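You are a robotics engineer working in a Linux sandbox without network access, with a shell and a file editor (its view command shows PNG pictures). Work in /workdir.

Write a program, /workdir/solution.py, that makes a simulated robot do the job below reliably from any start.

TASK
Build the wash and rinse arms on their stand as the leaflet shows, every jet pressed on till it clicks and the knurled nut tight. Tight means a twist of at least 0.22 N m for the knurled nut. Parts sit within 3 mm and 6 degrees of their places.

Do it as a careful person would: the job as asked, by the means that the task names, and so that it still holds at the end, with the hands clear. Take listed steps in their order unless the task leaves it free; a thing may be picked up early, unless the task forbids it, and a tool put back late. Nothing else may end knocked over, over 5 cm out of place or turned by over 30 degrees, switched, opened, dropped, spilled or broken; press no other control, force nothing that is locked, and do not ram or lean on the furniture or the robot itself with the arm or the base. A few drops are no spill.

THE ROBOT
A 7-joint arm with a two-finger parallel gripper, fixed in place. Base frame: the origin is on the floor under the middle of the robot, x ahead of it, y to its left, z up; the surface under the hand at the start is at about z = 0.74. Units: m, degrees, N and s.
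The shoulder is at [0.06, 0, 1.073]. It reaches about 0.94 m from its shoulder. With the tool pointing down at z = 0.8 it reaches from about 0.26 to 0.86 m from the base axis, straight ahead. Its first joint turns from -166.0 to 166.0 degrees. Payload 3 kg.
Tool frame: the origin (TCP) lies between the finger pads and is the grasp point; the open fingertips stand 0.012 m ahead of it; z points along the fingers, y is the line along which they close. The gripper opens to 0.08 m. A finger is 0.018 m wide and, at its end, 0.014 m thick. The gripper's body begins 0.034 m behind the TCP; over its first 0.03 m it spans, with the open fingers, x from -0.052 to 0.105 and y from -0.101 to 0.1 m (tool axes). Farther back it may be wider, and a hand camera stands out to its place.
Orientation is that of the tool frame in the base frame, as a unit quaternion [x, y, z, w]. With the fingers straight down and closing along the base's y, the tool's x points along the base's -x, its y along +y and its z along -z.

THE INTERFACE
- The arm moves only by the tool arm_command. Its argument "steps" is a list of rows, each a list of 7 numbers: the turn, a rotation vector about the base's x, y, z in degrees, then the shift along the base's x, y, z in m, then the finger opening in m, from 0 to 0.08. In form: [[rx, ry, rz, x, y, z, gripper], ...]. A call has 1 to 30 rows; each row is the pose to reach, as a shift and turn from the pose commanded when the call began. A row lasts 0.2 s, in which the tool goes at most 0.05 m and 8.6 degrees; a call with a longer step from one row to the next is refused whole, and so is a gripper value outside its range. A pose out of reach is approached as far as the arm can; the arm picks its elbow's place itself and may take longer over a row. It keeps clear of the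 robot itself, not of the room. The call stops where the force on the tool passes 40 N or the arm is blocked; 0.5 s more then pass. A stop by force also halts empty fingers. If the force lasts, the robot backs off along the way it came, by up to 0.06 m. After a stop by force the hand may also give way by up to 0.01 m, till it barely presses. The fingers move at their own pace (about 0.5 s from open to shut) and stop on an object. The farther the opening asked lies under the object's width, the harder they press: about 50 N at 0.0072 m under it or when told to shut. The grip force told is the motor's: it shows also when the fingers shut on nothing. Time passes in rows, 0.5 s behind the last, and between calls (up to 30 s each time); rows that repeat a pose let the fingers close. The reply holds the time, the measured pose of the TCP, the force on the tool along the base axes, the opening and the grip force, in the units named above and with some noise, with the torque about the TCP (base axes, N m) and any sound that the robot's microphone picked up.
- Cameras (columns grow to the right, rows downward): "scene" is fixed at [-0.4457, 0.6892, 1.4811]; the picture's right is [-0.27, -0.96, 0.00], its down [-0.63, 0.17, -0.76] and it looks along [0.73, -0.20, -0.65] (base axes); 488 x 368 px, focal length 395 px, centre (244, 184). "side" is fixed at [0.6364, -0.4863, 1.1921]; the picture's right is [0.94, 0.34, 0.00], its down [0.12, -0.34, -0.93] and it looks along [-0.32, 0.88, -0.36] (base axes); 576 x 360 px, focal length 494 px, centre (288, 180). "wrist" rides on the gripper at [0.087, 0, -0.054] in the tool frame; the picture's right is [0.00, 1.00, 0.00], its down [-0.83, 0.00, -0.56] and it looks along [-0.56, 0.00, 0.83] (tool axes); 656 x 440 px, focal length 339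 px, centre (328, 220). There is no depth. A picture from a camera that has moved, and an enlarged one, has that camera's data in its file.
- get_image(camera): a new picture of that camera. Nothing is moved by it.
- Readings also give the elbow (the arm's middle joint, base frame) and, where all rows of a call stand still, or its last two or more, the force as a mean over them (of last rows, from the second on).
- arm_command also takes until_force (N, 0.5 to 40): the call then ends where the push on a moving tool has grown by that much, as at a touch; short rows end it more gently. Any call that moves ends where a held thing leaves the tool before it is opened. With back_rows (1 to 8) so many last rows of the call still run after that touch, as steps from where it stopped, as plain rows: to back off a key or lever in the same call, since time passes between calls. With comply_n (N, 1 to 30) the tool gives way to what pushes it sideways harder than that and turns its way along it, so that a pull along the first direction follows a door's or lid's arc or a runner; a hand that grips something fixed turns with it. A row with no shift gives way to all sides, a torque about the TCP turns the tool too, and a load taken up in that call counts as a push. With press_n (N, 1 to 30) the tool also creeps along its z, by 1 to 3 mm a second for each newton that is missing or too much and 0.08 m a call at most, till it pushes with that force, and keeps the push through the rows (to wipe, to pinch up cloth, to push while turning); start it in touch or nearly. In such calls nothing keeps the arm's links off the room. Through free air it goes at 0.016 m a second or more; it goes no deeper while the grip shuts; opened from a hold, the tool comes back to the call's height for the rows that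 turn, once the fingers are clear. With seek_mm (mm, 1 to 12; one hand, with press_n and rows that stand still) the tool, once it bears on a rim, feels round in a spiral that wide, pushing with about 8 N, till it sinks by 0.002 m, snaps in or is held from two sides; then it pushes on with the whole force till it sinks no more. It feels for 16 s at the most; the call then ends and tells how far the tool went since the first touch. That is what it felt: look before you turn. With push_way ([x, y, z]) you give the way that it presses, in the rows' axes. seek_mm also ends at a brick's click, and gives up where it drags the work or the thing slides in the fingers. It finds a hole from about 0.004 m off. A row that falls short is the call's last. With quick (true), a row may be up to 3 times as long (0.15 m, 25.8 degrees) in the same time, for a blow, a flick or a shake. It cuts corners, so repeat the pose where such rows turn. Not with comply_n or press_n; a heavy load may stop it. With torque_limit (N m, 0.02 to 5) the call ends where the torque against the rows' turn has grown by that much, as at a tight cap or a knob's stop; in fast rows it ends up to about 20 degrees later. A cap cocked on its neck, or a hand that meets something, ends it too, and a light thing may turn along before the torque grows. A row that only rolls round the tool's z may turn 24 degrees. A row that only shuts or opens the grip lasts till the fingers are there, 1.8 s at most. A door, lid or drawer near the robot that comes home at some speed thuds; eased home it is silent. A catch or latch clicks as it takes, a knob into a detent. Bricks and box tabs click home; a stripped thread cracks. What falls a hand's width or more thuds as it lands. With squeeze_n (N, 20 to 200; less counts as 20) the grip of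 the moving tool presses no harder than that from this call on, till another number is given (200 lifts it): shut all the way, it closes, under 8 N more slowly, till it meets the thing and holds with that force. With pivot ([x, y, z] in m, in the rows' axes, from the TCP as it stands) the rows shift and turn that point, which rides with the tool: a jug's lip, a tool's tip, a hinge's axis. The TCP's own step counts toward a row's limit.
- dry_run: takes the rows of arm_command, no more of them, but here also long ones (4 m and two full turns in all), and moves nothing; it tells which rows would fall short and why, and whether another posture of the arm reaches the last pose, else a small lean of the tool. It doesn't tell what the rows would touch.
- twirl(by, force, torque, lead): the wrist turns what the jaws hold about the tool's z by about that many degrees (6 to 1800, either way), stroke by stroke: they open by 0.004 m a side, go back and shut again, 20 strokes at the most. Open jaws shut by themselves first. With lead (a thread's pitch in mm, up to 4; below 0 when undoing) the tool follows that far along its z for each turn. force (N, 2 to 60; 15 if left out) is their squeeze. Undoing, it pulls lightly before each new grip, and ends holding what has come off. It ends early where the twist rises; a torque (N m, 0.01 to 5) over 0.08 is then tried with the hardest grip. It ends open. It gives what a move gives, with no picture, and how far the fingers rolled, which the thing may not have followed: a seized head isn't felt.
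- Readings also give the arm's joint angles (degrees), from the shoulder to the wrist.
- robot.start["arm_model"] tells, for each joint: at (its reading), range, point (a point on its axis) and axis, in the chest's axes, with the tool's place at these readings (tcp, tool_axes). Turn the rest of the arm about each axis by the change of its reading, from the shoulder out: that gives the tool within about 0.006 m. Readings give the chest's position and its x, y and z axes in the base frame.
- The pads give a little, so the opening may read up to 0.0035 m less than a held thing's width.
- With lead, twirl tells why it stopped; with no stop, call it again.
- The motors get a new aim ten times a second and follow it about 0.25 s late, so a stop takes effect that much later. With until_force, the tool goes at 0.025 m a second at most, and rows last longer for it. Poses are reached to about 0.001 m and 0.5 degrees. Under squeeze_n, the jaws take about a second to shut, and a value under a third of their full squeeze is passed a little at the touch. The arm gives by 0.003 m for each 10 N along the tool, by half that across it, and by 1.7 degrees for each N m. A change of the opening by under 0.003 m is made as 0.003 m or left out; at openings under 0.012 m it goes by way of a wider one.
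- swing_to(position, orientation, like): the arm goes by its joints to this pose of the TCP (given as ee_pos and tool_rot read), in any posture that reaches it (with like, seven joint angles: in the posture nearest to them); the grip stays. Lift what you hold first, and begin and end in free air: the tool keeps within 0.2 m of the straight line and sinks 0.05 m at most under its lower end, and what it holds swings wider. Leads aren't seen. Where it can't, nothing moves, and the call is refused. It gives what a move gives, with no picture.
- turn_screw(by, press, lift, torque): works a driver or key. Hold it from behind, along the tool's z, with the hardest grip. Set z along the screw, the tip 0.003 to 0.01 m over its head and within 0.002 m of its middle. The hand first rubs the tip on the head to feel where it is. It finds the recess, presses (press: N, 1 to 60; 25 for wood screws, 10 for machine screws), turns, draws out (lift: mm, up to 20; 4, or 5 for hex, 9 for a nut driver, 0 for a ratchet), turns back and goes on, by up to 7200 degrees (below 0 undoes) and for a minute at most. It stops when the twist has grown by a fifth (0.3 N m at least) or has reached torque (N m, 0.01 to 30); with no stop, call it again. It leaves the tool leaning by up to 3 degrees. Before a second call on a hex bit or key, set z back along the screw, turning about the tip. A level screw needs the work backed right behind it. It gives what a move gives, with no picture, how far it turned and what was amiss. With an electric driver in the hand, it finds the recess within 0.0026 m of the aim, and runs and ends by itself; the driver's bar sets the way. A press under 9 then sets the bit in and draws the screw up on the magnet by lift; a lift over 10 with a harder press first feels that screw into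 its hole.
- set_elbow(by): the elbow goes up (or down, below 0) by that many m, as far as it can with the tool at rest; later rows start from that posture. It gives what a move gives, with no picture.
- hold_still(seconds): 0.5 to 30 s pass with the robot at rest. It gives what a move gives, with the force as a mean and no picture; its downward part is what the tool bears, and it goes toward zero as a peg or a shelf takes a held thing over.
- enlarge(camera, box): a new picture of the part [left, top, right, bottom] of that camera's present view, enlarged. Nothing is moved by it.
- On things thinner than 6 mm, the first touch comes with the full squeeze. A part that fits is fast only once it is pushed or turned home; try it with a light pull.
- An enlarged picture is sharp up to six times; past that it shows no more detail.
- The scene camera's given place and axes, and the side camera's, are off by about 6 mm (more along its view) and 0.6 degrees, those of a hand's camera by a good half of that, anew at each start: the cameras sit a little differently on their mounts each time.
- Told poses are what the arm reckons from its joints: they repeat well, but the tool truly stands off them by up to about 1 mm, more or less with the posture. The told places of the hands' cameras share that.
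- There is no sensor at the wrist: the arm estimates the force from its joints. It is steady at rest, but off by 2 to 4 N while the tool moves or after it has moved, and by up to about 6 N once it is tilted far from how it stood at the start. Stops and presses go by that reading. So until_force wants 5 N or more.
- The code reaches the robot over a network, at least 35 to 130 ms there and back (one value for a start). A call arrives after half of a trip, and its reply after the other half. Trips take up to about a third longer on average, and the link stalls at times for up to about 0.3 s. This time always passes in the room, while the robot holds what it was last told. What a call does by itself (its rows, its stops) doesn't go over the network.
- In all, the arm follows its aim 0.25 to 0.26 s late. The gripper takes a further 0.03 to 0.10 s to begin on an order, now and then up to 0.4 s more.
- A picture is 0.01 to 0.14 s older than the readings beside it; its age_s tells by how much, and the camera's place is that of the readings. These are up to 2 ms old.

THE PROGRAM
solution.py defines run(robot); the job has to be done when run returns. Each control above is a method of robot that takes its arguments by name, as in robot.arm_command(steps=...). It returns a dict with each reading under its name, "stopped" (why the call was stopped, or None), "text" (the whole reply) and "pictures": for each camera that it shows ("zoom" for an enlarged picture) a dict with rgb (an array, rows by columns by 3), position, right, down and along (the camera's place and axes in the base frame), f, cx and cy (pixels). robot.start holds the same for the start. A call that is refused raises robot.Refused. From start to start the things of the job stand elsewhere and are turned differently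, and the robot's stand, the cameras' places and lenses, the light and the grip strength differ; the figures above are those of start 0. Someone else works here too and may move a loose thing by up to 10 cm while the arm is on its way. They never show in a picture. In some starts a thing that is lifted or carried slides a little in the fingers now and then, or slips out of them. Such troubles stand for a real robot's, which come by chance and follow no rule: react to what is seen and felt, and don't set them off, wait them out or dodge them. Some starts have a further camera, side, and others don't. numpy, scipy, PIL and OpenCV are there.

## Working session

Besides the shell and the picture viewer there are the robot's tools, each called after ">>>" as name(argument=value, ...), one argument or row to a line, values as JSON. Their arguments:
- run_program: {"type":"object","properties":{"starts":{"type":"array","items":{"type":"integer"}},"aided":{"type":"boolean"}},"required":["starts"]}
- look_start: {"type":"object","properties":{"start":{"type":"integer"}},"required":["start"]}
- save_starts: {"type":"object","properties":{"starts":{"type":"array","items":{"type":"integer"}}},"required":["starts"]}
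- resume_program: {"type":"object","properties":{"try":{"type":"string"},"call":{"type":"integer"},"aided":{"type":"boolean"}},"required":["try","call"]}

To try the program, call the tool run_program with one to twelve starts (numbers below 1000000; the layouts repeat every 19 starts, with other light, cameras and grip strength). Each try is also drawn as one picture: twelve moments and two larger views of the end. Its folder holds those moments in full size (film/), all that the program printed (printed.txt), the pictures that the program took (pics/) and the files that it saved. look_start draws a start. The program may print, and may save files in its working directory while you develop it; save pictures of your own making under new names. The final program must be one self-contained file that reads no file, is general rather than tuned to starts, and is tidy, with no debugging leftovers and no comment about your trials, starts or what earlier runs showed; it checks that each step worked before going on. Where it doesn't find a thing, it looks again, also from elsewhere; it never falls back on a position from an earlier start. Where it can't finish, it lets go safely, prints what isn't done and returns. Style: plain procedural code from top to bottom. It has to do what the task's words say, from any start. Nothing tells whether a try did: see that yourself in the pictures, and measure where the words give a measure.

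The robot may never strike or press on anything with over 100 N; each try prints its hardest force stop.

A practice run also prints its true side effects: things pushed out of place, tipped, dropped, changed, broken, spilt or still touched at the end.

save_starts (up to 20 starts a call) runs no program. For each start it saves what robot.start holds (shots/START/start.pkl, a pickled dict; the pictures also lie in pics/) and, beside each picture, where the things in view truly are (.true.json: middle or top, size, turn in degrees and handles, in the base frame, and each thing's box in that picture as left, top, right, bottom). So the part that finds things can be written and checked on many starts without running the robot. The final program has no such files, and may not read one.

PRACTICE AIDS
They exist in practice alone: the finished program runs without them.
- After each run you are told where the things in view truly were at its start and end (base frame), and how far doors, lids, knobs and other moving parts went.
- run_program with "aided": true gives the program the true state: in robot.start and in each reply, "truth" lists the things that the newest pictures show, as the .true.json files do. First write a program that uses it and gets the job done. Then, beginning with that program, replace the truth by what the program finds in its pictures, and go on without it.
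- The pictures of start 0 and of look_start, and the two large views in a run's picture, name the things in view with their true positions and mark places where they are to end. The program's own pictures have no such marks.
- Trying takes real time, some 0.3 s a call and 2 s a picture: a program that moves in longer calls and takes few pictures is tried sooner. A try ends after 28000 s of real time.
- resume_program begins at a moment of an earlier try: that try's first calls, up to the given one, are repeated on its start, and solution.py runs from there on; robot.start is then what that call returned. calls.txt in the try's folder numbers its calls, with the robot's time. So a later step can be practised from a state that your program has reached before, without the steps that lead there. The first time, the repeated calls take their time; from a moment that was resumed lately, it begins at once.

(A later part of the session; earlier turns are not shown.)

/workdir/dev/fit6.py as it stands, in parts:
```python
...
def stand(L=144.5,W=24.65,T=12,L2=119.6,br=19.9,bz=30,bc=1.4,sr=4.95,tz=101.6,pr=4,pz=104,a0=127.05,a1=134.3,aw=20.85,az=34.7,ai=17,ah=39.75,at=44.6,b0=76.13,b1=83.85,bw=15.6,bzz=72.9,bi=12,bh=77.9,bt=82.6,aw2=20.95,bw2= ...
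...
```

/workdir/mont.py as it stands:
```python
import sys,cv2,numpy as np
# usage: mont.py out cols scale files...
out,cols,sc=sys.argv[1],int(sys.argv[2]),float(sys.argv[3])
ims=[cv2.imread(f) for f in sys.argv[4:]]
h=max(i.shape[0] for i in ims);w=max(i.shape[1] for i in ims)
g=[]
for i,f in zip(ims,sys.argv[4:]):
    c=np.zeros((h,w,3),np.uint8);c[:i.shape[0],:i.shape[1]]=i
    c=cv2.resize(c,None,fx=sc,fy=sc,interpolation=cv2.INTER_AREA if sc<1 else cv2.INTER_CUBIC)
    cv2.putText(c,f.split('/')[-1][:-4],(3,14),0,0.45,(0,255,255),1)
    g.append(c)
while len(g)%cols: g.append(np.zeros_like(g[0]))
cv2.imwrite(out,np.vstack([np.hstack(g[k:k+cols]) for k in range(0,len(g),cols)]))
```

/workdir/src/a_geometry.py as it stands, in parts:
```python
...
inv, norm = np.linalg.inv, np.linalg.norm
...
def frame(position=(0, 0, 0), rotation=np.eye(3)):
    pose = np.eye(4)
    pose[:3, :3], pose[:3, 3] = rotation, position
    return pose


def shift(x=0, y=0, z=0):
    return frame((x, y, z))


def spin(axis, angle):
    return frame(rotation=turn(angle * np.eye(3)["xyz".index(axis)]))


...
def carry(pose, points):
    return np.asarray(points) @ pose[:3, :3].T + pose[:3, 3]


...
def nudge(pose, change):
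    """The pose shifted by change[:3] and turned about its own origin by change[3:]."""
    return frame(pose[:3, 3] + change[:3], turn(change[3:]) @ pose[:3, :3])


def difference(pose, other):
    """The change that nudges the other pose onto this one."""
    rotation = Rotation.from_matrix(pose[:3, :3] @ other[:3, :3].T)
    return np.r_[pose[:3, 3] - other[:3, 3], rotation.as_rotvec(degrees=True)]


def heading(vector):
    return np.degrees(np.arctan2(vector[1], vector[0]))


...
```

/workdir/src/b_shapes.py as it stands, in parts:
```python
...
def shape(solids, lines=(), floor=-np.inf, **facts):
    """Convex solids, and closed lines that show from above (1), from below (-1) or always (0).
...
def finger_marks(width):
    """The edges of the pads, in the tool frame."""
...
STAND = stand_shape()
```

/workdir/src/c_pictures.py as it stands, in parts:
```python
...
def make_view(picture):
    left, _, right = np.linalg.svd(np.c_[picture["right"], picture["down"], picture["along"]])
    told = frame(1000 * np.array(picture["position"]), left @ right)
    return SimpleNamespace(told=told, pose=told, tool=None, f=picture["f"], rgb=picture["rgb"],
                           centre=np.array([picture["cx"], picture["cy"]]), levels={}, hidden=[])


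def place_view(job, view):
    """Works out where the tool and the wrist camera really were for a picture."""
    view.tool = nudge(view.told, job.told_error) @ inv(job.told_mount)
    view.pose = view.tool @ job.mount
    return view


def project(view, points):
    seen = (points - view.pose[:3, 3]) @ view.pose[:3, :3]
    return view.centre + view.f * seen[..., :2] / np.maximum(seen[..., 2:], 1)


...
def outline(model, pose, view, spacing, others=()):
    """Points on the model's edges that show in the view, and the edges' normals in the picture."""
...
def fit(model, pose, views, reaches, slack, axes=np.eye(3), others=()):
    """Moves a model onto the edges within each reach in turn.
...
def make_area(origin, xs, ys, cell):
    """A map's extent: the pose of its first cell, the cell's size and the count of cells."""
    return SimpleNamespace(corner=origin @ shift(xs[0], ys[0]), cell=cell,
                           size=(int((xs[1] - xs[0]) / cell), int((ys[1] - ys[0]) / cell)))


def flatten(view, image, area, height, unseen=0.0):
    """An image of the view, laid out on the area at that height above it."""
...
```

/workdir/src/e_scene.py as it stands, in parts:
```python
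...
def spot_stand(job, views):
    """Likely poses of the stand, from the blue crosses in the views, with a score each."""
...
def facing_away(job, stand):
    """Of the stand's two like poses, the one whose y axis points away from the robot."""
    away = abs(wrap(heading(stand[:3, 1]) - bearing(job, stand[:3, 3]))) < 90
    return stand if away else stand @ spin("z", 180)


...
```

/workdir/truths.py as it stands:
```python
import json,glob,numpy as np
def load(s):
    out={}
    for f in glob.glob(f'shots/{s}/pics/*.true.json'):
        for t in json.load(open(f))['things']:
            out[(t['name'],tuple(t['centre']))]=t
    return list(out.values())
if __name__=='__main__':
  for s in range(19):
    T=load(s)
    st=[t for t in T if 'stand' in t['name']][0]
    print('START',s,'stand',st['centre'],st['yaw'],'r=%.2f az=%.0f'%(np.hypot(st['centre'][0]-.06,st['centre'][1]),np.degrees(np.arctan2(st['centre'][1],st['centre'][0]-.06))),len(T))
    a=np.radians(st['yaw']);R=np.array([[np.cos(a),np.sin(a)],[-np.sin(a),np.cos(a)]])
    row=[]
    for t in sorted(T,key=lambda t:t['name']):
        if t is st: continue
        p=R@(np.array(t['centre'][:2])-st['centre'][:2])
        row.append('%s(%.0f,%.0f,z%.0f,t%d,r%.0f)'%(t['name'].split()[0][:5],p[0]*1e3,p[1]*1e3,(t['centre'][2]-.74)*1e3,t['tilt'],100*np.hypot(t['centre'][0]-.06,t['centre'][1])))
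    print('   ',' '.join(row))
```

View /workdir/tmp/a.png

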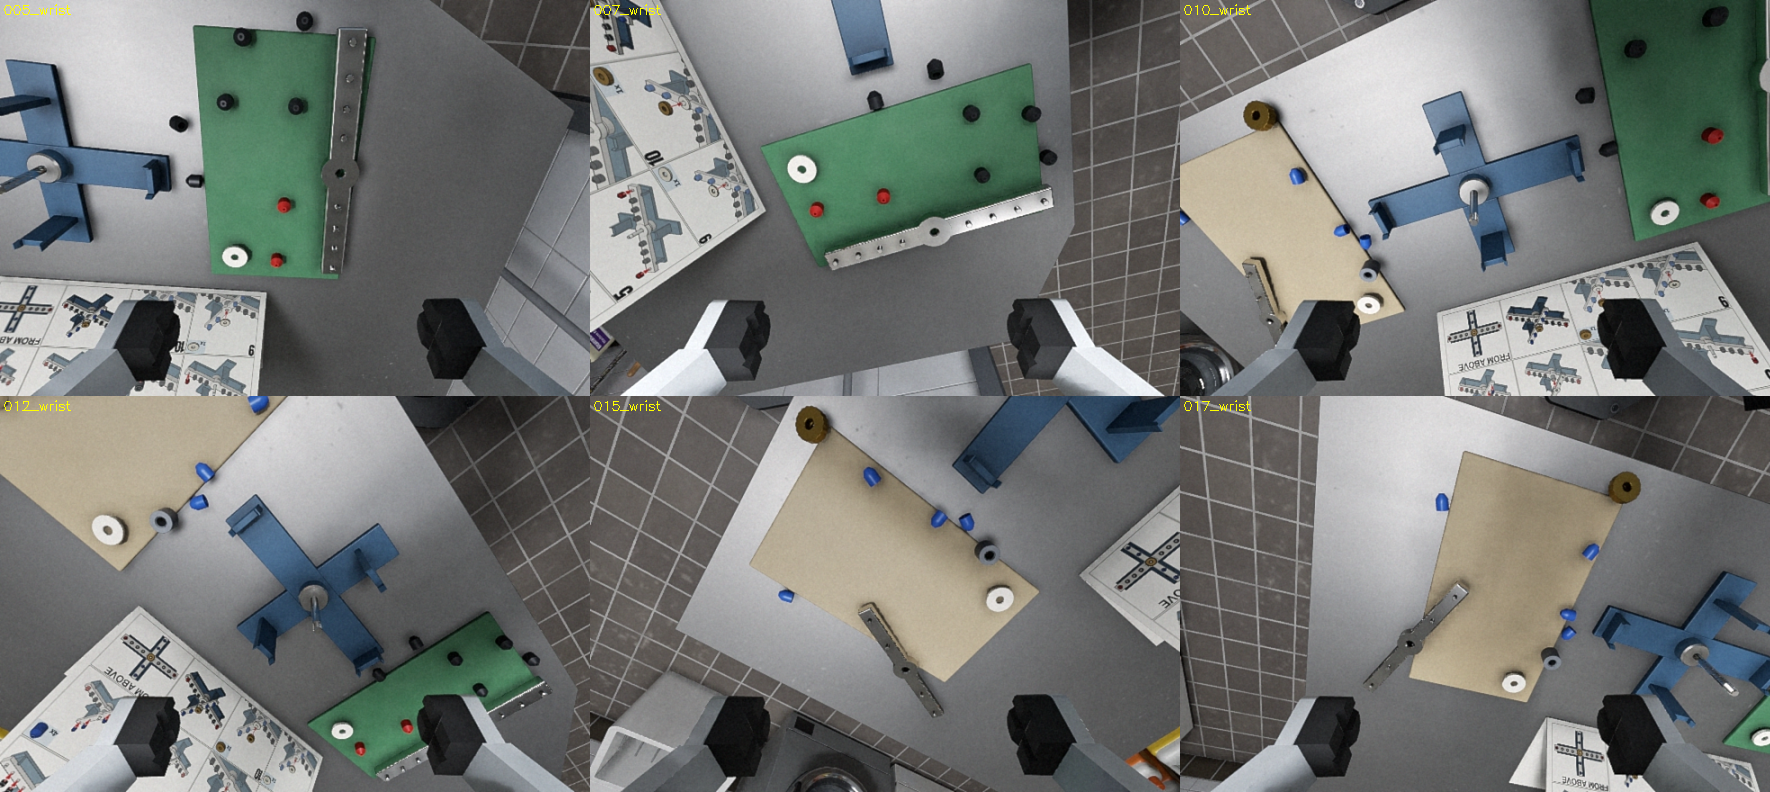

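```bash
cd /workdir && cat > dev/lib.py <<'EOF'
import glob,pickle,sys,time,json
sys.path.insert(0,'/workdir')
for _f in sorted(glob.glob('/workdir/src/[a-y]*.py')):
    exec(compile(open(_f).read(),_f,'exec'),globals())
import truths
np.set_printoptions(suppress=True,precision=2,linewidth=200)
STARTS=[0,1,3,4,6,7,8,9,12,14,16,18]
def load_survey(s):
    log=pickle.load(open(f'/workdir/runs/012_start{s}/survey.pkl','rb'))
    job=SimpleNamespace(arm=log['arm'],table=740.0,told_error=np.zeros(6),mount=log['mount'],told_mount=log['mount'])
    return job,log
def flat(groups): return [v for g in groups for v in g]
def draw(view,items,scale=1,others=()):
    im=cv2.resize(view.rgb[:,:,::-1].copy(),None,fx=scale,fy=scale,interpolation=cv2.INTER_CUBIC)
    for k,(m,p) in enumerate(items):
        P,N=outline(m,p,view,4/scale,others)
        for u in project(view,P)*scale:
            cv2.circle(im,(int(u[0]*8-4),int(u[1]*8-4)),5,[(0,255,255),(255,0,255),(0,255,0),(255,255,0)][k%4],-1,cv2.LINE_AA,3)
    return im
def sheet(path,ims,cols):
    h=max(i.shape[0] for i in ims);w=max(i.shape[1] for i in ims)
    g=[]
    for i in ims:
        c=np.zeros((h,w,3),np.uint8);c[:i.shape[0],:i.shape[1]]=i if i.ndim==3 else i[...,None];g.append(c)
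    while len(g)%cols: g.append(np.zeros_like(g[0]))
    cv2.imwrite(path,np.vstack([np.hstack(g[k:k+cols]) for k in range(0,len(g),cols)]))
EOF
cat > dev/c1.py <<'EOF'
from lib import *
job,log=load_survey(9)
V=flat(log['first']+log['survey']+log['stand']+log['finger'])
for v in V[:12]:
    print(v.f, difference(v.told,v.read@job.mount), v.read[:3,3])
def res(x): return np.concatenate([difference(nudge(v.told,x[:6])@inv(nudge(job.mount,x[6:])),v.read)*[1,1,1,5,5,5] for v in V]+[x*0.02])
r=least_squares(res,np.zeros(12)); print(r.x); print(r.fun[:-12].reshape(-1,6)/[1,1,1,5,5,5])
EOF
cd dev && python3 c1.py; cat ../runs/012_start9/pics/020_wrist.json; head -c 1500 ../runs/012_start9/calls.txt
```

```text
339.4 [-0.25 -0.55  0.8  -0.13  0.14 -0.09] [ 297.2  340.9 1086.2]
339.4 [-0.28 -0.54  0.2  -0.04  0.1  -0.06] [  77.4  589.9 1061.2]
339.4 [ 0.35 -1.84  0.34 -0.26  0.09 -0.13] [ 205.   569.9 1061.7]
339.4 [-0.39 -0.01  0.24 -0.03  0.06 -0.01] [ 263.3  397.4 1061.8]
339.4 [-0.28 -1.16  0.75 -0.2   0.06 -0.03] [ 367.3  320.1 1060.8]
339.4 [ 0.58  0.07  0.54  0.04 -0.01  0.01] [ 474.8  225.2 1061. ]
339.4 [-0.28 -0.64  0.59 -0.13  0.12 -0.11] [ 518.8  103.5 1061.4]
339.4 [ 1.32 -1.96  0.13 -0.24 -0.02 -0.05] [445.8 393.8 925.5]
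753.4 [ 1.32 -1.96  0.13 -0.24 -0.02 -0.07] [445.8 393.8 925.5]
339.4 [ 0.35 -1.42  0.4  -0.16 -0.   -0.02] [363.2 393.2 930.5]
683.1 [ 0.35 -1.32  0.3  -0.15  0.   -0.01] [363.2 393.2 930.5]
339.4 [-0.59 -0.85  0.39 -0.04  0.11 -0.06] [316.5 366.4 940. ]
[-0.82  0.63  0.05  0.07  0.02 -0.24  0.76  0.92 -0.39 -0.13  0.07  0.26]
[[ 0.04  0.02  0.23 -0.04  0.06 -0.04]
 [ 0.06 -0.02 -0.22  0.02  0.   -0.02]
 [ 0.07 -0.21 -0.18 -0.09  0.06 -0.09]
 [-0.24  0.   -0.19 -0.02 -0.02  0.03]
 [-0.18  0.09  0.22 -0.06 -0.01  0.01]
 [ 0.26 -0.28  0.14  0.01 -0.04  0.05]
 [ 0.1  -0.05  0.07 -0.05  0.02 -0.07]
 [-0.05 -0.13 -0.03  0.01  0.02 -0.05]
 [-0.04 -0.11 -0.03  0.02  0.02 -0.07]
 [ 0.18  0.16 -0.08  0.   -0.04  0.02]
 [ 0.16  0.27 -0.17  0.01 -0.03  0.03]
 [-0.17 -0.14  0.08  0.01 -0.01 -0.03]
 [-0.18 -0.13  0.07  0.01 -0.01 -0.03]
 [-0.19  0.18 -0.28 -0.02  0.02  0.06]
 [-0.19  0.2  -0.28 -0.01  0.02  0.07]
 [ 0.06  0.03  0.11  0.03 -0.01  0.02]
 [ 0.06  0.03  0.11  0.03 -0.01  0.02]
 [ 0.06  0.03  0.11  0.03 -0.01  0.02]
 [ 0.06  0.03  0.11  0.03 -0.01  0.02]
 [ 0.06  0.03  0.11  0.03 -0.01  0.02]
 [ 0.06  0.03  0.11  0.03 -0.01  0.02]]
{"position": [0.5381, 0.3685, 0.9626], "right": [-0.259, -0.9658, 0.0014], "down": [-0.69, 0.186, 0.6995], "along": [-0.6758, 0.1802, -0.7146], "f": 339.4, "cx": 328.0, "cy": 220.0, "age_s": 0.104}1 2.4 s swing_to
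2 2.5 s get_image
3 5.1 s arm_command
4 5.2 s get_image
5 8.0 s arm_command
6 8.1 s get_image
7 11.5 s arm_command
8 11.6 s get_image
9 14.4 s arm_command
10 14.5 s get_image
11 18.1 s arm_command
12 18.2 s get_image
13 21.0 s arm_command
14 21.1 s get_image
15 25.3 s arm_command
16 25.4 s get_image
17 25.5 s enlarge
18 28.5 s arm_command
19 28.6 s get_image
20 28.7 s enlarge
21 31.3 s arm_command
22 31.4 s get_image
23 31.5 s enlarge
24 34.1 s arm_command
25 34.2 s get_image
26 34.3 s enlarge
27 36.9 s arm_command
28 38.3 s arm_command
29 38.4 s get_image
30 38.5 s enlarge
31 39.9 s arm_command
32 40.0 s get_image
33 40.1 s enlarge
34 41.5 s arm_command
35 41.6 s get_image
36 41.7 s enlarge
37 43.3 s arm_command
```

```bash
cd /workdir/dev && cat > c2.py <<'EOF'
from lib import *
def root(firm,floor):
    return np.linalg.cholesky(inv(inv(firm)+floor)).T
def calib(job,log,mode,verbose=False):
    groups=log['stand']; V=flat(log['first']+log['survey']+groups+log['finger'])
    def res(x): return np.concatenate([difference(nudge(v.told,x[:6])@inv(nudge(job.mount,x[6:])),v.read)*[1,1,1,5,5,5] for v in V]+[x*0.02])
    x=least_squares(res,np.zeros(12)).x; job.told_error=x[:6]; job.told_mount=nudge(job.mount,x[6:]); m0=job.mount=job.told_mount
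    def place():
        for v in V:
            place_view(job,v)
            if mode=='read': v.tool=v.read
            if mode=='mean': v.tool=nudge(v.tool,difference(v.read,v.tool)/2)
            v.pose=v.tool@job.mount
    place()
    sc,S=spot_stand(job,log['first'][0])[0]; S=facing_away(job,S)
    f=fit(STAND,S,log['first'][0],(16,10,6,3,2),(15,15,10,1,1,5)); S=f.pose
    if verbose: print('first',sc,f.score,S[:3,3])
    for rnd,reaches in enumerate(((12,8,5,3,1.5,1),(2,1,.7),(1,.7,.5))):
        sights=[]
        for g in groups+(log['survey'][2:4] if rnd else []):
            f=fit(STAND,S,g,reaches,(10,10,10,2,2,3))
            lever=S[:3,3]-g[0].tool[:3,3]
            A=np.eye(6); A[:3,3:]=np.radians(np.cross(np.eye(3),lever)).T
            floor=A@np.diag([.2]*3+[.04]*3)**2@A.T
            sights.append((g[0].tool,inv(g[0].pose)@f.pose,root(f.firmness,floor),f.score))
        def r2(x):
            M=m0@nudge(np.eye(4),x[:6]); P=frame(S[:3,3]+x[6:9])@spin('z',heading(S[:3,0])+x[9])
            return np.concatenate([W@difference(T@M@C,P) for T,C,W,_ in sights]+[x[:6]/[5,5,5,.4,.4,.4]])
        r=least_squares(r2,np.zeros(10),loss='soft_l1'); x=r.x
        job.mount=m0@nudge(np.eye(4),x[:6]); S=frame(S[:3,3]+x[6:9])@spin('z',heading(S[:3,0])+x[9]); place()
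        if verbose: print(rnd,[round(s[3],2) for s in sights],x[:6],S[:3,3],round(heading(S[:3,0]),2),r.cost)
    D=np.array([difference(T@job.mount@C,S) for T,C,W,_ in sights[:4]])
    return S,x,D,r.cost
if __name__=='__main__':
  for s in STARTS:
    for mode in ('told','read','mean'):
        job,log=load_survey(s); t=time.time()
        S,x,D,c=calib(job,log,mode)
        F=[difference(fit(finger_marks(g[0].width),g[0].tool,g,(3,2,1,.6),(3,3,3,.01,.01,.01),g[0].tool[:3,:3]).pose,g[0].tool)[:3]@g[0].tool[:3,:3] for g in log['finger']]
        print(s,mode,S[:3,3],x[:6],'rms',np.sqrt((D**2).mean(0)),round(c,1),'fing',np.array(F).ravel(),round(time.time()-t,1))
EOF
python3 c2.py
```

```text
0 told [332.96 475.92 738.64] [-0.93 -2.55  2.98  0.02  0.08  0.25] rms [0.13 0.11 0.21 0.09 0.06 0.02] 4.4 fing [  0.2    0.16   0.38   0.2    0.16   0.37 -10.16   0.33   8.26] 1.2
0 read [333.1  475.96 740.06] [-1.44 -1.74  1.77  0.02  0.17  0.11] rms [0.13 0.27 0.13 0.12 0.06 0.05] 7.7 fing [  0.24  -0.09  -1.05   0.21  -0.11  -1.07 -10.17   0.08   6.84] 1.2
0 mean [333.02 475.94 739.27] [-1.21 -2.18  2.44  0.02  0.13  0.17] rms [0.12 0.15 0.15 0.1  0.06 0.03] 5.0 fing [  0.2    0.02  -0.26   0.19   0.01  -0.27 -10.18   0.2    7.63] 1.1
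1 told [478.09 326.77 739.28] [-2.29  1.45 -5.83 -0.17  0.23 -0.03] rms [0.17 0.12 0.13 0.14 0.14 0.01] 6.1 fing [  0.06   0.03   0.01   0.42   0.    -0.38 -10.2    0.3    8.81] 1.0
1 read [478.11 326.71 740.05] [-2.11  1.73 -6.58 -0.18  0.2   0.06] rms [0.11 0.23 0.08 0.17 0.12 0.04] 8.3 fing [  0.22   0.08  -0.79   0.6    0.06  -1.18 -10.05   0.36   8.02] 1.1
1 mean [478.1  326.74 739.66] [-2.21  1.61 -6.2  -0.17  0.21  0.01] rms [0.09 0.17 0.1  0.16 0.13 0.02] 6.2 fing [  0.13   0.06  -0.39   0.5    0.03  -0.78 -10.14   0.33   8.42] 1.1
3 told [412.59 404.1  740.27] [-0.01 -1.3  -0.45 -0.43  0.2  -0.39] rms [0.09 0.31 0.15 0.15 0.08 0.02] 6.8 fing [  0.28   0.25  -1.58   0.23   0.25  -1.59 -10.26   0.27   6.58] 1.0
3 read [412.3  404.06 739.02] [-0.26 -2.03  0.65 -0.45  0.24 -0.51] rms [0.1  0.23 0.09 0.15 0.12 0.04] 8.8 fing [  0.27   0.16  -0.3    0.2    0.14  -0.32 -10.28   0.18   7.84] 1.0
3 mean [412.44 404.08 739.63] [-0.13 -1.67  0.11 -0.44  0.22 -0.45] rms [0.09 0.26 0.09 0.15 0.1  0.02] 7.4 fing [  0.27   0.21  -0.93   0.21   0.2   -0.94 -10.27   0.23   7.22] 1.0
4 told [247.75 547.51 739.27] [-0.54  0.91  0.01 -0.18  0.01  0.29] rms [0.16 0.21 0.07 0.15 0.09 0.03] 7.1 fing [  0.39  -0.09  -0.46   0.31  -0.14  -0.49 -10.02  -0.11   8.  ] 1.1
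4 read [247.72 547.44 738.35] [-0.98  0.31  0.71 -0.2   0.12  0.13] rms [0.19 0.23 0.19 0.16 0.09 0.03] 9.2 fing [ 0.51 -0.21  0.46  0.41 -0.29  0.41 -9.94 -0.24  8.89] 1.0
4 mean [247.74 547.49 738.88] [-0.74  0.68  0.3  -0.19  0.06  0.22] rms [0.06 0.19 0.11 0.15 0.09 0.02] 6.9 fing [ 0.42 -0.14 -0.09  0.34 -0.21 -0.13 -9.99 -0.17  8.35] 1.0
6 told [603.77 151.81 738.81] [ -1.78  -1.65 -11.86  -0.07   0.23  -0.39] rms [0.11 0.09 0.14 0.09 0.14 0.02] 8.9 fing [  0.46   0.19  -0.03   0.34   0.1   -0.01 -11.08   0.39   9.36] 1.2
6 read [603.59 151.76 738.6 ] [ -1.62  -2.02 -11.76  -0.12   0.2   -0.34] rms [0.18 0.16 0.08 0.11 0.15 0.08] 13.2 fing [  0.67   0.2    0.18   0.53   0.17   0.19 -10.91   0.4    9.59] 1.3
6 mean [603.68 151.79 738.71] [ -1.69  -1.83 -11.82  -0.1    0.21  -0.37] rms [0.14 0.12 0.1  0.1  0.14 0.04] 10.4 fing [  0.57   0.2    0.06   0.44   0.14   0.08 -11.02   0.4    9.49] 1.3
7 told [ 515.98 -375.18  739.38] [-1.39  0.76 -1.7  -0.22 -0.2  -0.44] rms [0.19 0.07 0.25 0.08 0.08 0.03] 5.4 fing [  0.38   0.06  -0.04  -0.11   0.06   0.29 -10.39   0.26   8.74] 1.3
7 read [ 515.92 -375.16  739.82] [-1.69  1.17 -2.14 -0.18 -0.14 -0.5 ] rms [0.29 0.13 0.21 0.11 0.12 0.07] 8.9 fing [  0.33  -0.1   -0.57  -0.16  -0.11  -0.24 -10.43   0.11   8.22] 1.3
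7 mean [ 515.95 -375.18  739.62] [-1.55  0.98 -1.94 -0.2  -0.17 -0.47] rms [0.24 0.1  0.23 0.09 0.1  0.04] 6.6 fing [  0.36  -0.02  -0.32  -0.13  -0.03   0.01 -10.41   0.18   8.46] 1.3
8 told [651.16 142.16 739.85] [-2.29  0.67  0.27 -0.12  0.1  -0.25] rms [0.2  0.05 0.2  0.05 0.12 0.03] 3.9 fing [  0.23  -0.    -0.89   0.3   -0.04  -1.03 -10.13   0.27   7.39] 1.2
8 read [651.02 142.11 739.66] [-2.03  0.64  0.36 -0.13  0.06 -0.21] rms [0.24 0.08 0.1  0.04 0.15 0.07] 7.1 fing [  0.19   0.17  -0.81   0.26   0.14  -0.95 -10.16   0.44   7.47] 1.2
8 mean [651.09 142.14 739.73] [-2.15  0.64  0.33 -0.13  0.08 -0.23] rms [0.21 0.05 0.14 0.04 0.14 0.05] 4.7 fing [  0.21   0.09  -0.82   0.28   0.06  -0.97 -10.14   0.36   7.45] 1.2
9 told [353.24 420.67 739.17] [-1.67 -4.26 -5.08 -0.34  0.16  0.07] rms [0.09 0.15 0.16 0.08 0.07 0.02] 4.4 fing [  0.06  -0.01  -0.    -0.01  -0.01   0.02 -10.89   0.25   8.47] 1.2
9 read [353.29 420.54 738.8 ] [-1.62 -4.55 -4.73 -0.32  0.14  0.04] rms [0.12 0.22 0.23 0.1  0.07 0.06] 7.9 fing [  0.12   0.03   0.48   0.05   0.03   0.5  -10.84   0.29   8.95] 1.2
9 mean [353.26 420.6  739.  ] [-1.66 -4.39 -4.92 -0.33  0.15  0.05] rms [0.09 0.17 0.18 0.09 0.07 0.04] 5.5 fing [  0.09  -0.     0.22   0.02  -0.     0.24 -10.86   0.25   8.69] 1.3
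12 told [244.18 511.72 739.87] [ 1.35  0.79 -2.05  0.01 -0.29  0.33] rms [0.2  0.09 0.11 0.06 0.21 0.04] 4.5 fing [  0.08  -0.03   0.08  -0.1   -0.07   0.23 -10.69  -0.26   9.03] 1.3
12 read [244.16 511.78 740.18] [ 1.34  0.81 -2.39 -0.   -0.29  0.34] rms [0.22 0.1  0.13 0.07 0.19 0.06] 6.9 fing [  0.24  -0.07  -0.24  -0.01  -0.08  -0.1  -10.54  -0.29   8.71] 1.2
12 mean [244.17 511.76 740.05] [ 1.35  0.81 -2.24  0.01 -0.29  0.34] rms [0.2  0.08 0.12 0.06 0.2  0.05] 5.0 fing [  0.15  -0.05  -0.1   -0.06  -0.07   0.04 -10.62  -0.27   8.85] 1.2
14 told [424.19 427.03 739.02] [ 3.31 -2.32 -1.55 -0.15  0.09  0.11] rms [0.06 0.14 0.23 0.08 0.06 0.02] 3.9 fing [  0.14  -0.06   0.74   0.08  -0.01   0.73 -10.21  -0.42   8.86] 1.3
14 read [424.3  426.92 739.7 ] [ 3.26 -2.04 -2.17 -0.18  0.11  0.09] rms [0.24 0.25 0.2  0.08 0.05 0.05] 6.7 fing [  0.23  -0.06   0.02   0.21  -0.06   0.01 -10.36  -0.54   8.33] 1.3
14 mean [424.25 426.98 739.35] [ 3.3  -2.19 -1.85 -0.17  0.1   0.1 ] rms [0.1  0.18 0.21 0.08 0.05 0.03] 4.0 fing [  0.19  -0.05   0.39   0.15  -0.03   0.38 -10.31  -0.47   8.63] 1.3
16 told [468.84 380.29 739.74] [ 1.52 -0.52 -0.1  -0.07 -0.4  -0.49] rms [0.1  0.16 0.19 0.1  0.05 0.02] 4.1 fing [ 0.43  0.3  -0.47  0.59  0.32 -0.61 -9.98  0.11  7.74] 1.2
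16 read [468.8  380.38 740.14] [ 1.28 -0.14 -0.47 -0.04 -0.37 -0.54] rms [0.25 0.2  0.25 0.12 0.05 0.06] 8.8 fing [  0.36   0.15  -0.93   0.52   0.16  -1.07 -10.05  -0.04   7.28] 1.0
16 mean [468.82 380.33 739.98] [ 1.41 -0.3  -0.33 -0.05 -0.38 -0.51] rms [0.15 0.18 0.22 0.11 0.04 0.04] 5.7 fing [  0.39   0.23  -0.75   0.55   0.24  -0.89 -10.01   0.05   7.46] 1.0
18 told [499.57 347.32 739.98] [ 2.34  1.19  3.29  0.14 -0.21  0.02] rms [0.12 0.17 0.15 0.11 0.06 0.02] 4.2 fing [ 0.25 -0.   -0.59  0.19 -0.   -0.59 -9.68 -0.39  7.26] 1.0
18 read [499.59 347.23 740.02] [ 2.82  0.95  3.29  0.09 -0.29  0.14] rms [0.12 0.16 0.16 0.11 0.07 0.02] 4.9 fing [ 0.4   0.26 -0.53  0.36  0.28 -0.53 -9.52 -0.12  7.32] 1.1
18 mean [499.58 347.28 740.  ] [ 2.6   1.07  3.29  0.12 -0.25  0.09] rms [0.08 0.16 0.15 0.11 0.05 0.01] 3.6 fing [ 0.32  0.14 -0.56  0.27  0.15 -0.56 -9.6  -0.25  7.29] 1.1
```

```bash
cd /workdir/dev && cat > c3.py <<'EOF'
from lib import *
from c2 import calib
out={}
for s in STARTS:
    job,log=load_survey(s); S,x,D,c=calib(job,log,'told'); job.stand=S; job.table=S[2,3]
    for k in ('first','survey','stand','finger'):
        for v in flat(log[k]): v.levels={}
    pickle.dump((job,log),open(f'../tmp/cal{s}.pkl','wb'))
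EOF
python3 c3.py; cat >> lib.py <<'EOF'
def load_cal(s): return pickle.load(open(f'/workdir/tmp/cal{s}.pkl','rb'))
EOF
cat > c4.py <<'EOF'
from lib import *
ims=[]
for s in STARTS:
    job,log=load_cal(s)
    area=make_area(job.stand,(-560,560),(-300,420),2)
    L=[]
    for v in flat(log['first']+log['survey']):
        im=v.rgb.astype(np.float32); im[v.blind]=np.nan
        L.append(flatten(v,im,area,8,(np.nan,)*3))
    m=np.nan_to_num(np.nanmedian(L,0))[::-1,:,::-1].astype(np.uint8).copy()
    cv2.putText(m,str(s),(5,20),0,.7,(0,255,255),2); ims.append(m)
sheet('../tmp/a.png',ims,3)
EOF
python3 c4.py 2>/dev/null
```

```text
(no output)
```

View /workdir/tmp/a.png

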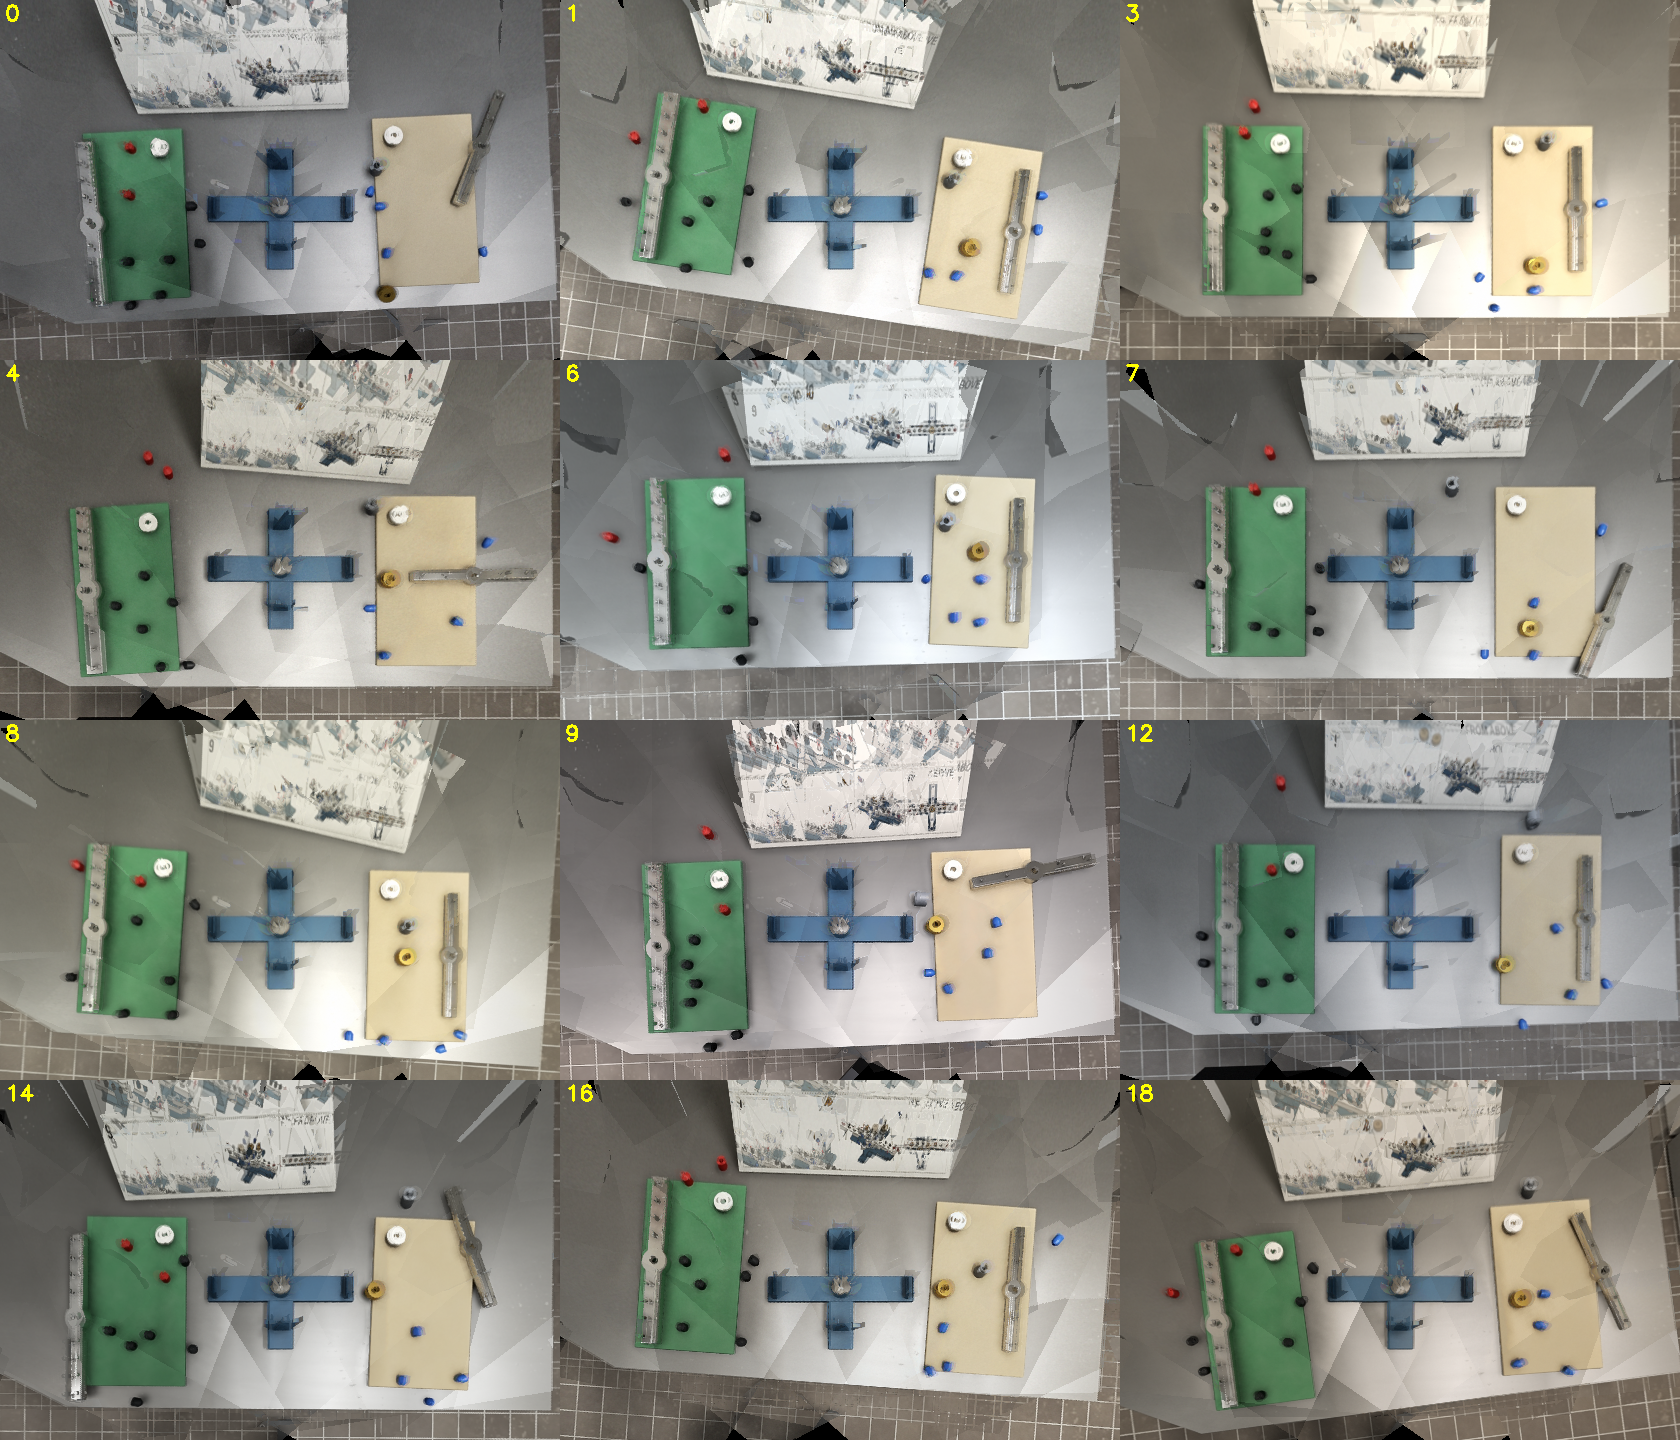

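```bash
cd /workdir && ls shots/*/pics/*side.png | head -20; python3 mont.py tmp/a.png 3 1.05 $(ls shots/*/pics/*side.png | head -6) shots/{2,5,10}/pics/*scene.png
```

```text
shots/0/pics/000_side.png
shots/1/pics/000_side.png
shots/10/pics/000_side.png
shots/11/pics/000_side.png
shots/12/pics/000_side.png
shots/13/pics/000_side.png
shots/14/pics/000_side.png
shots/15/pics/000_side.png
shots/16/pics/000_side.png
shots/17/pics/000_side.png
shots/18/pics/000_side.png
shots/2/pics/000_side.png
shots/3/pics/000_side.png
shots/4/pics/000_side.png
shots/5/pics/000_side.png
shots/6/pics/000_side.png
shots/7/pics/000_side.png
shots/8/pics/000_side.png
shots/9/pics/000_side.png
```

View /workdir/tmp/a.png

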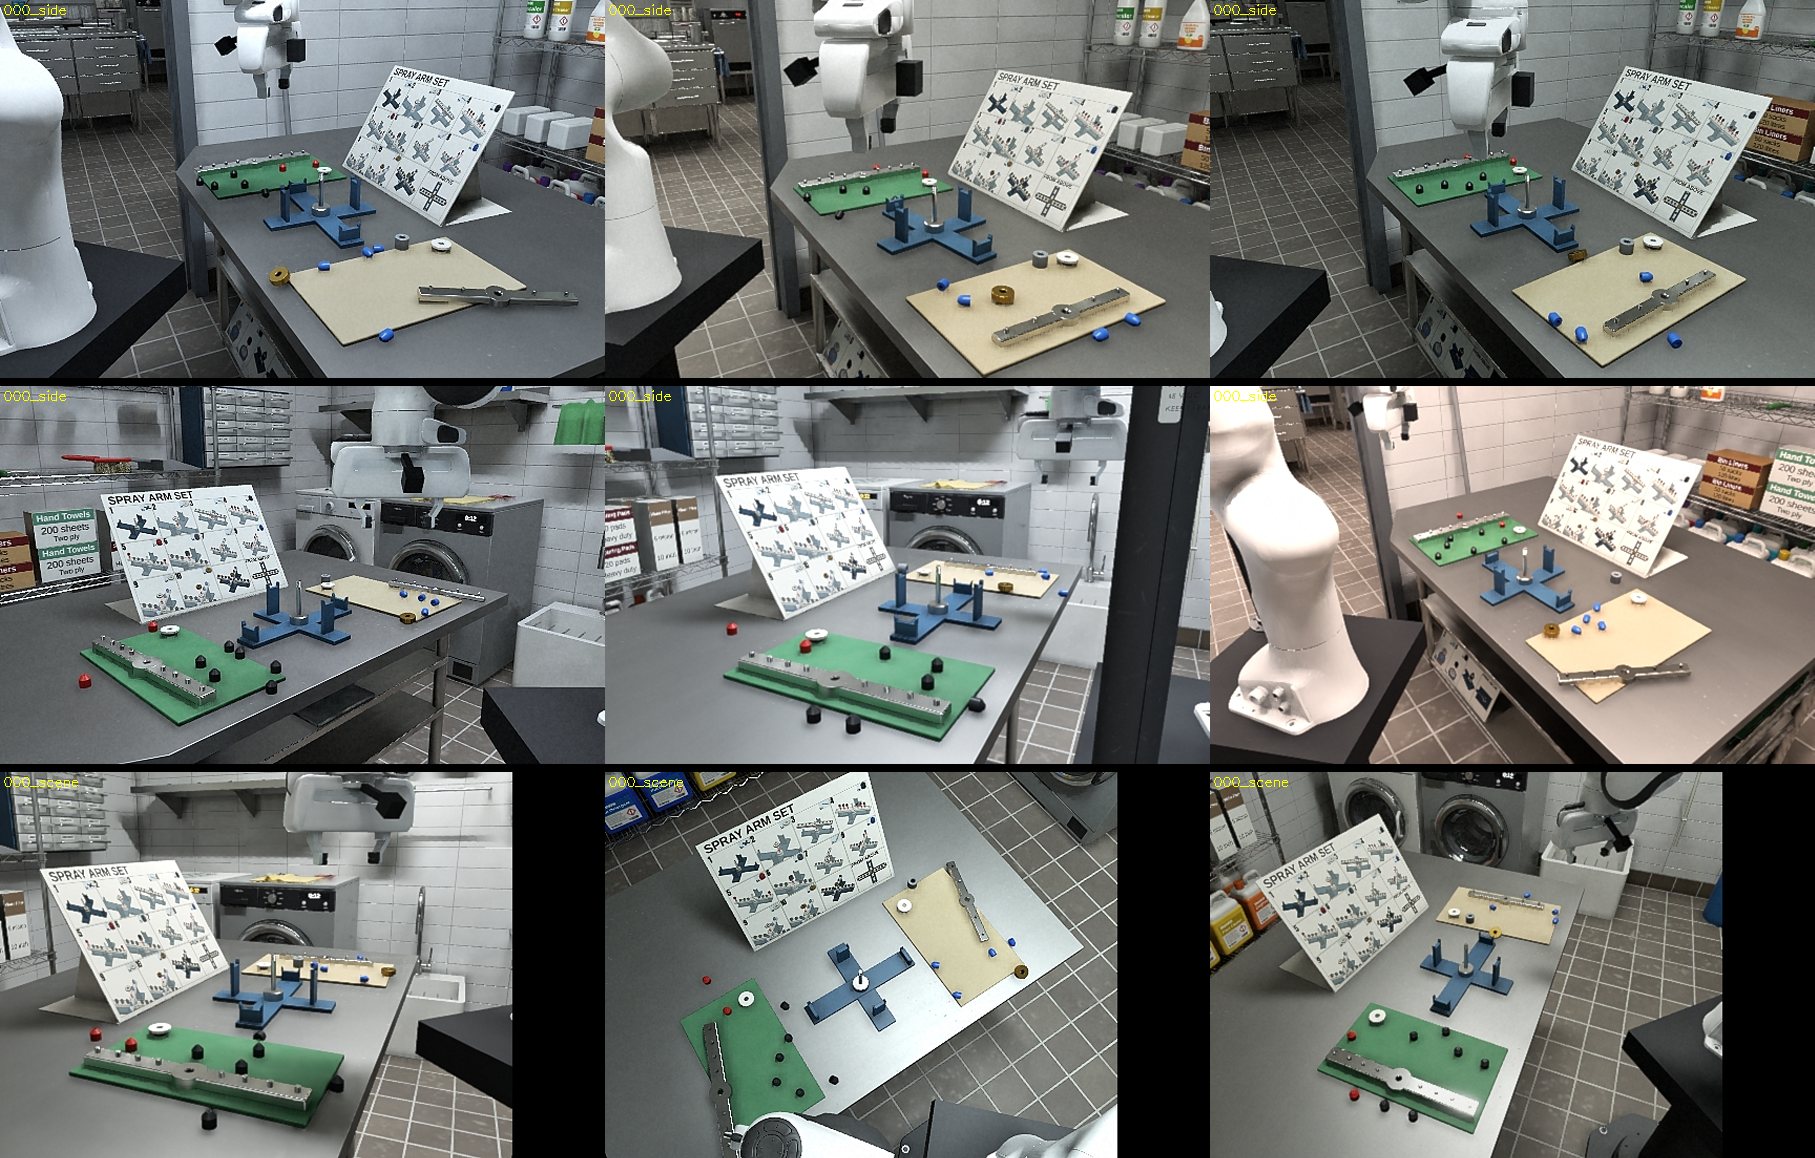

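```bash
cd /workdir/dev && cat >> lib.py <<'EOF'
def start_views(s):
    st=pickle.load(open(f'/workdir/shots/{s}/start.pkl','rb'))
    return {k:make_view(p) for k,p in st['pictures'].items()}
def tune(build,D,cases,steps,reaches,slack,verbose=True):
    """cases: list of [pose,views]; coordinate search on the mean fit score"""
    D=dict(D)
    def ev(D,keep=False):
        m=build(**D); t=0
        for c in cases:
            f=fit(m,c[0],c[1],reaches,slack); t+=f.score
            if keep: c[0]=f.pose
        return t/len(cases)
    for scale in (1,.5):
        for k,st in steps.items():
            xs=D[k]+st*scale*np.arange(-2,3); ys=np.array([ev({**D,k:x}) for x in xs])
            i=ys.argmax(); D[k]=float(xs[i])
            if 0<i<4: D[k]+=float(st*scale*.5*(ys[i-1]-ys[i+1])/(ys[i-1]-2*ys[i]+ys[i+1]))
            ev(D,True)
            if verbose: print(k,round(D[k],2),ys.round(3))
    return D
EOF
cat > c5.py <<'EOF'
from lib import *
def leaf(w=210,L=300,a=25,z0=2):
    q=np.array([[-w,0,0],[w,0,0],[w,0,L],[-w,0,L]],float)
    return shape([], [(carry(shift(z=z0)@spin('x',-a),q),0)])
init={0:(-74,196,1.5),3:(-31,226,0),6:(32,210,1.5),7:(38,220,1),14:(-98,190,2),16:(8,226,-1.5)}
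ims=[]
for s,(x,y,yaw) in init.items():
    job,log=load_cal(s); P=job.stand@shift(x,y,0)@spin('z',yaw)
    V=start_views(s)
    for a in (30,):
        ims.append(draw(V['side'],[(leaf(a=a),P)])); 
    if s in (0,3,6): ims.append(draw(log['first'][0][0],[(leaf(a=30),P)]))
sheet('../tmp/a.png',ims,3)
EOF
python3 c5.py
```

```text
(no output)
```

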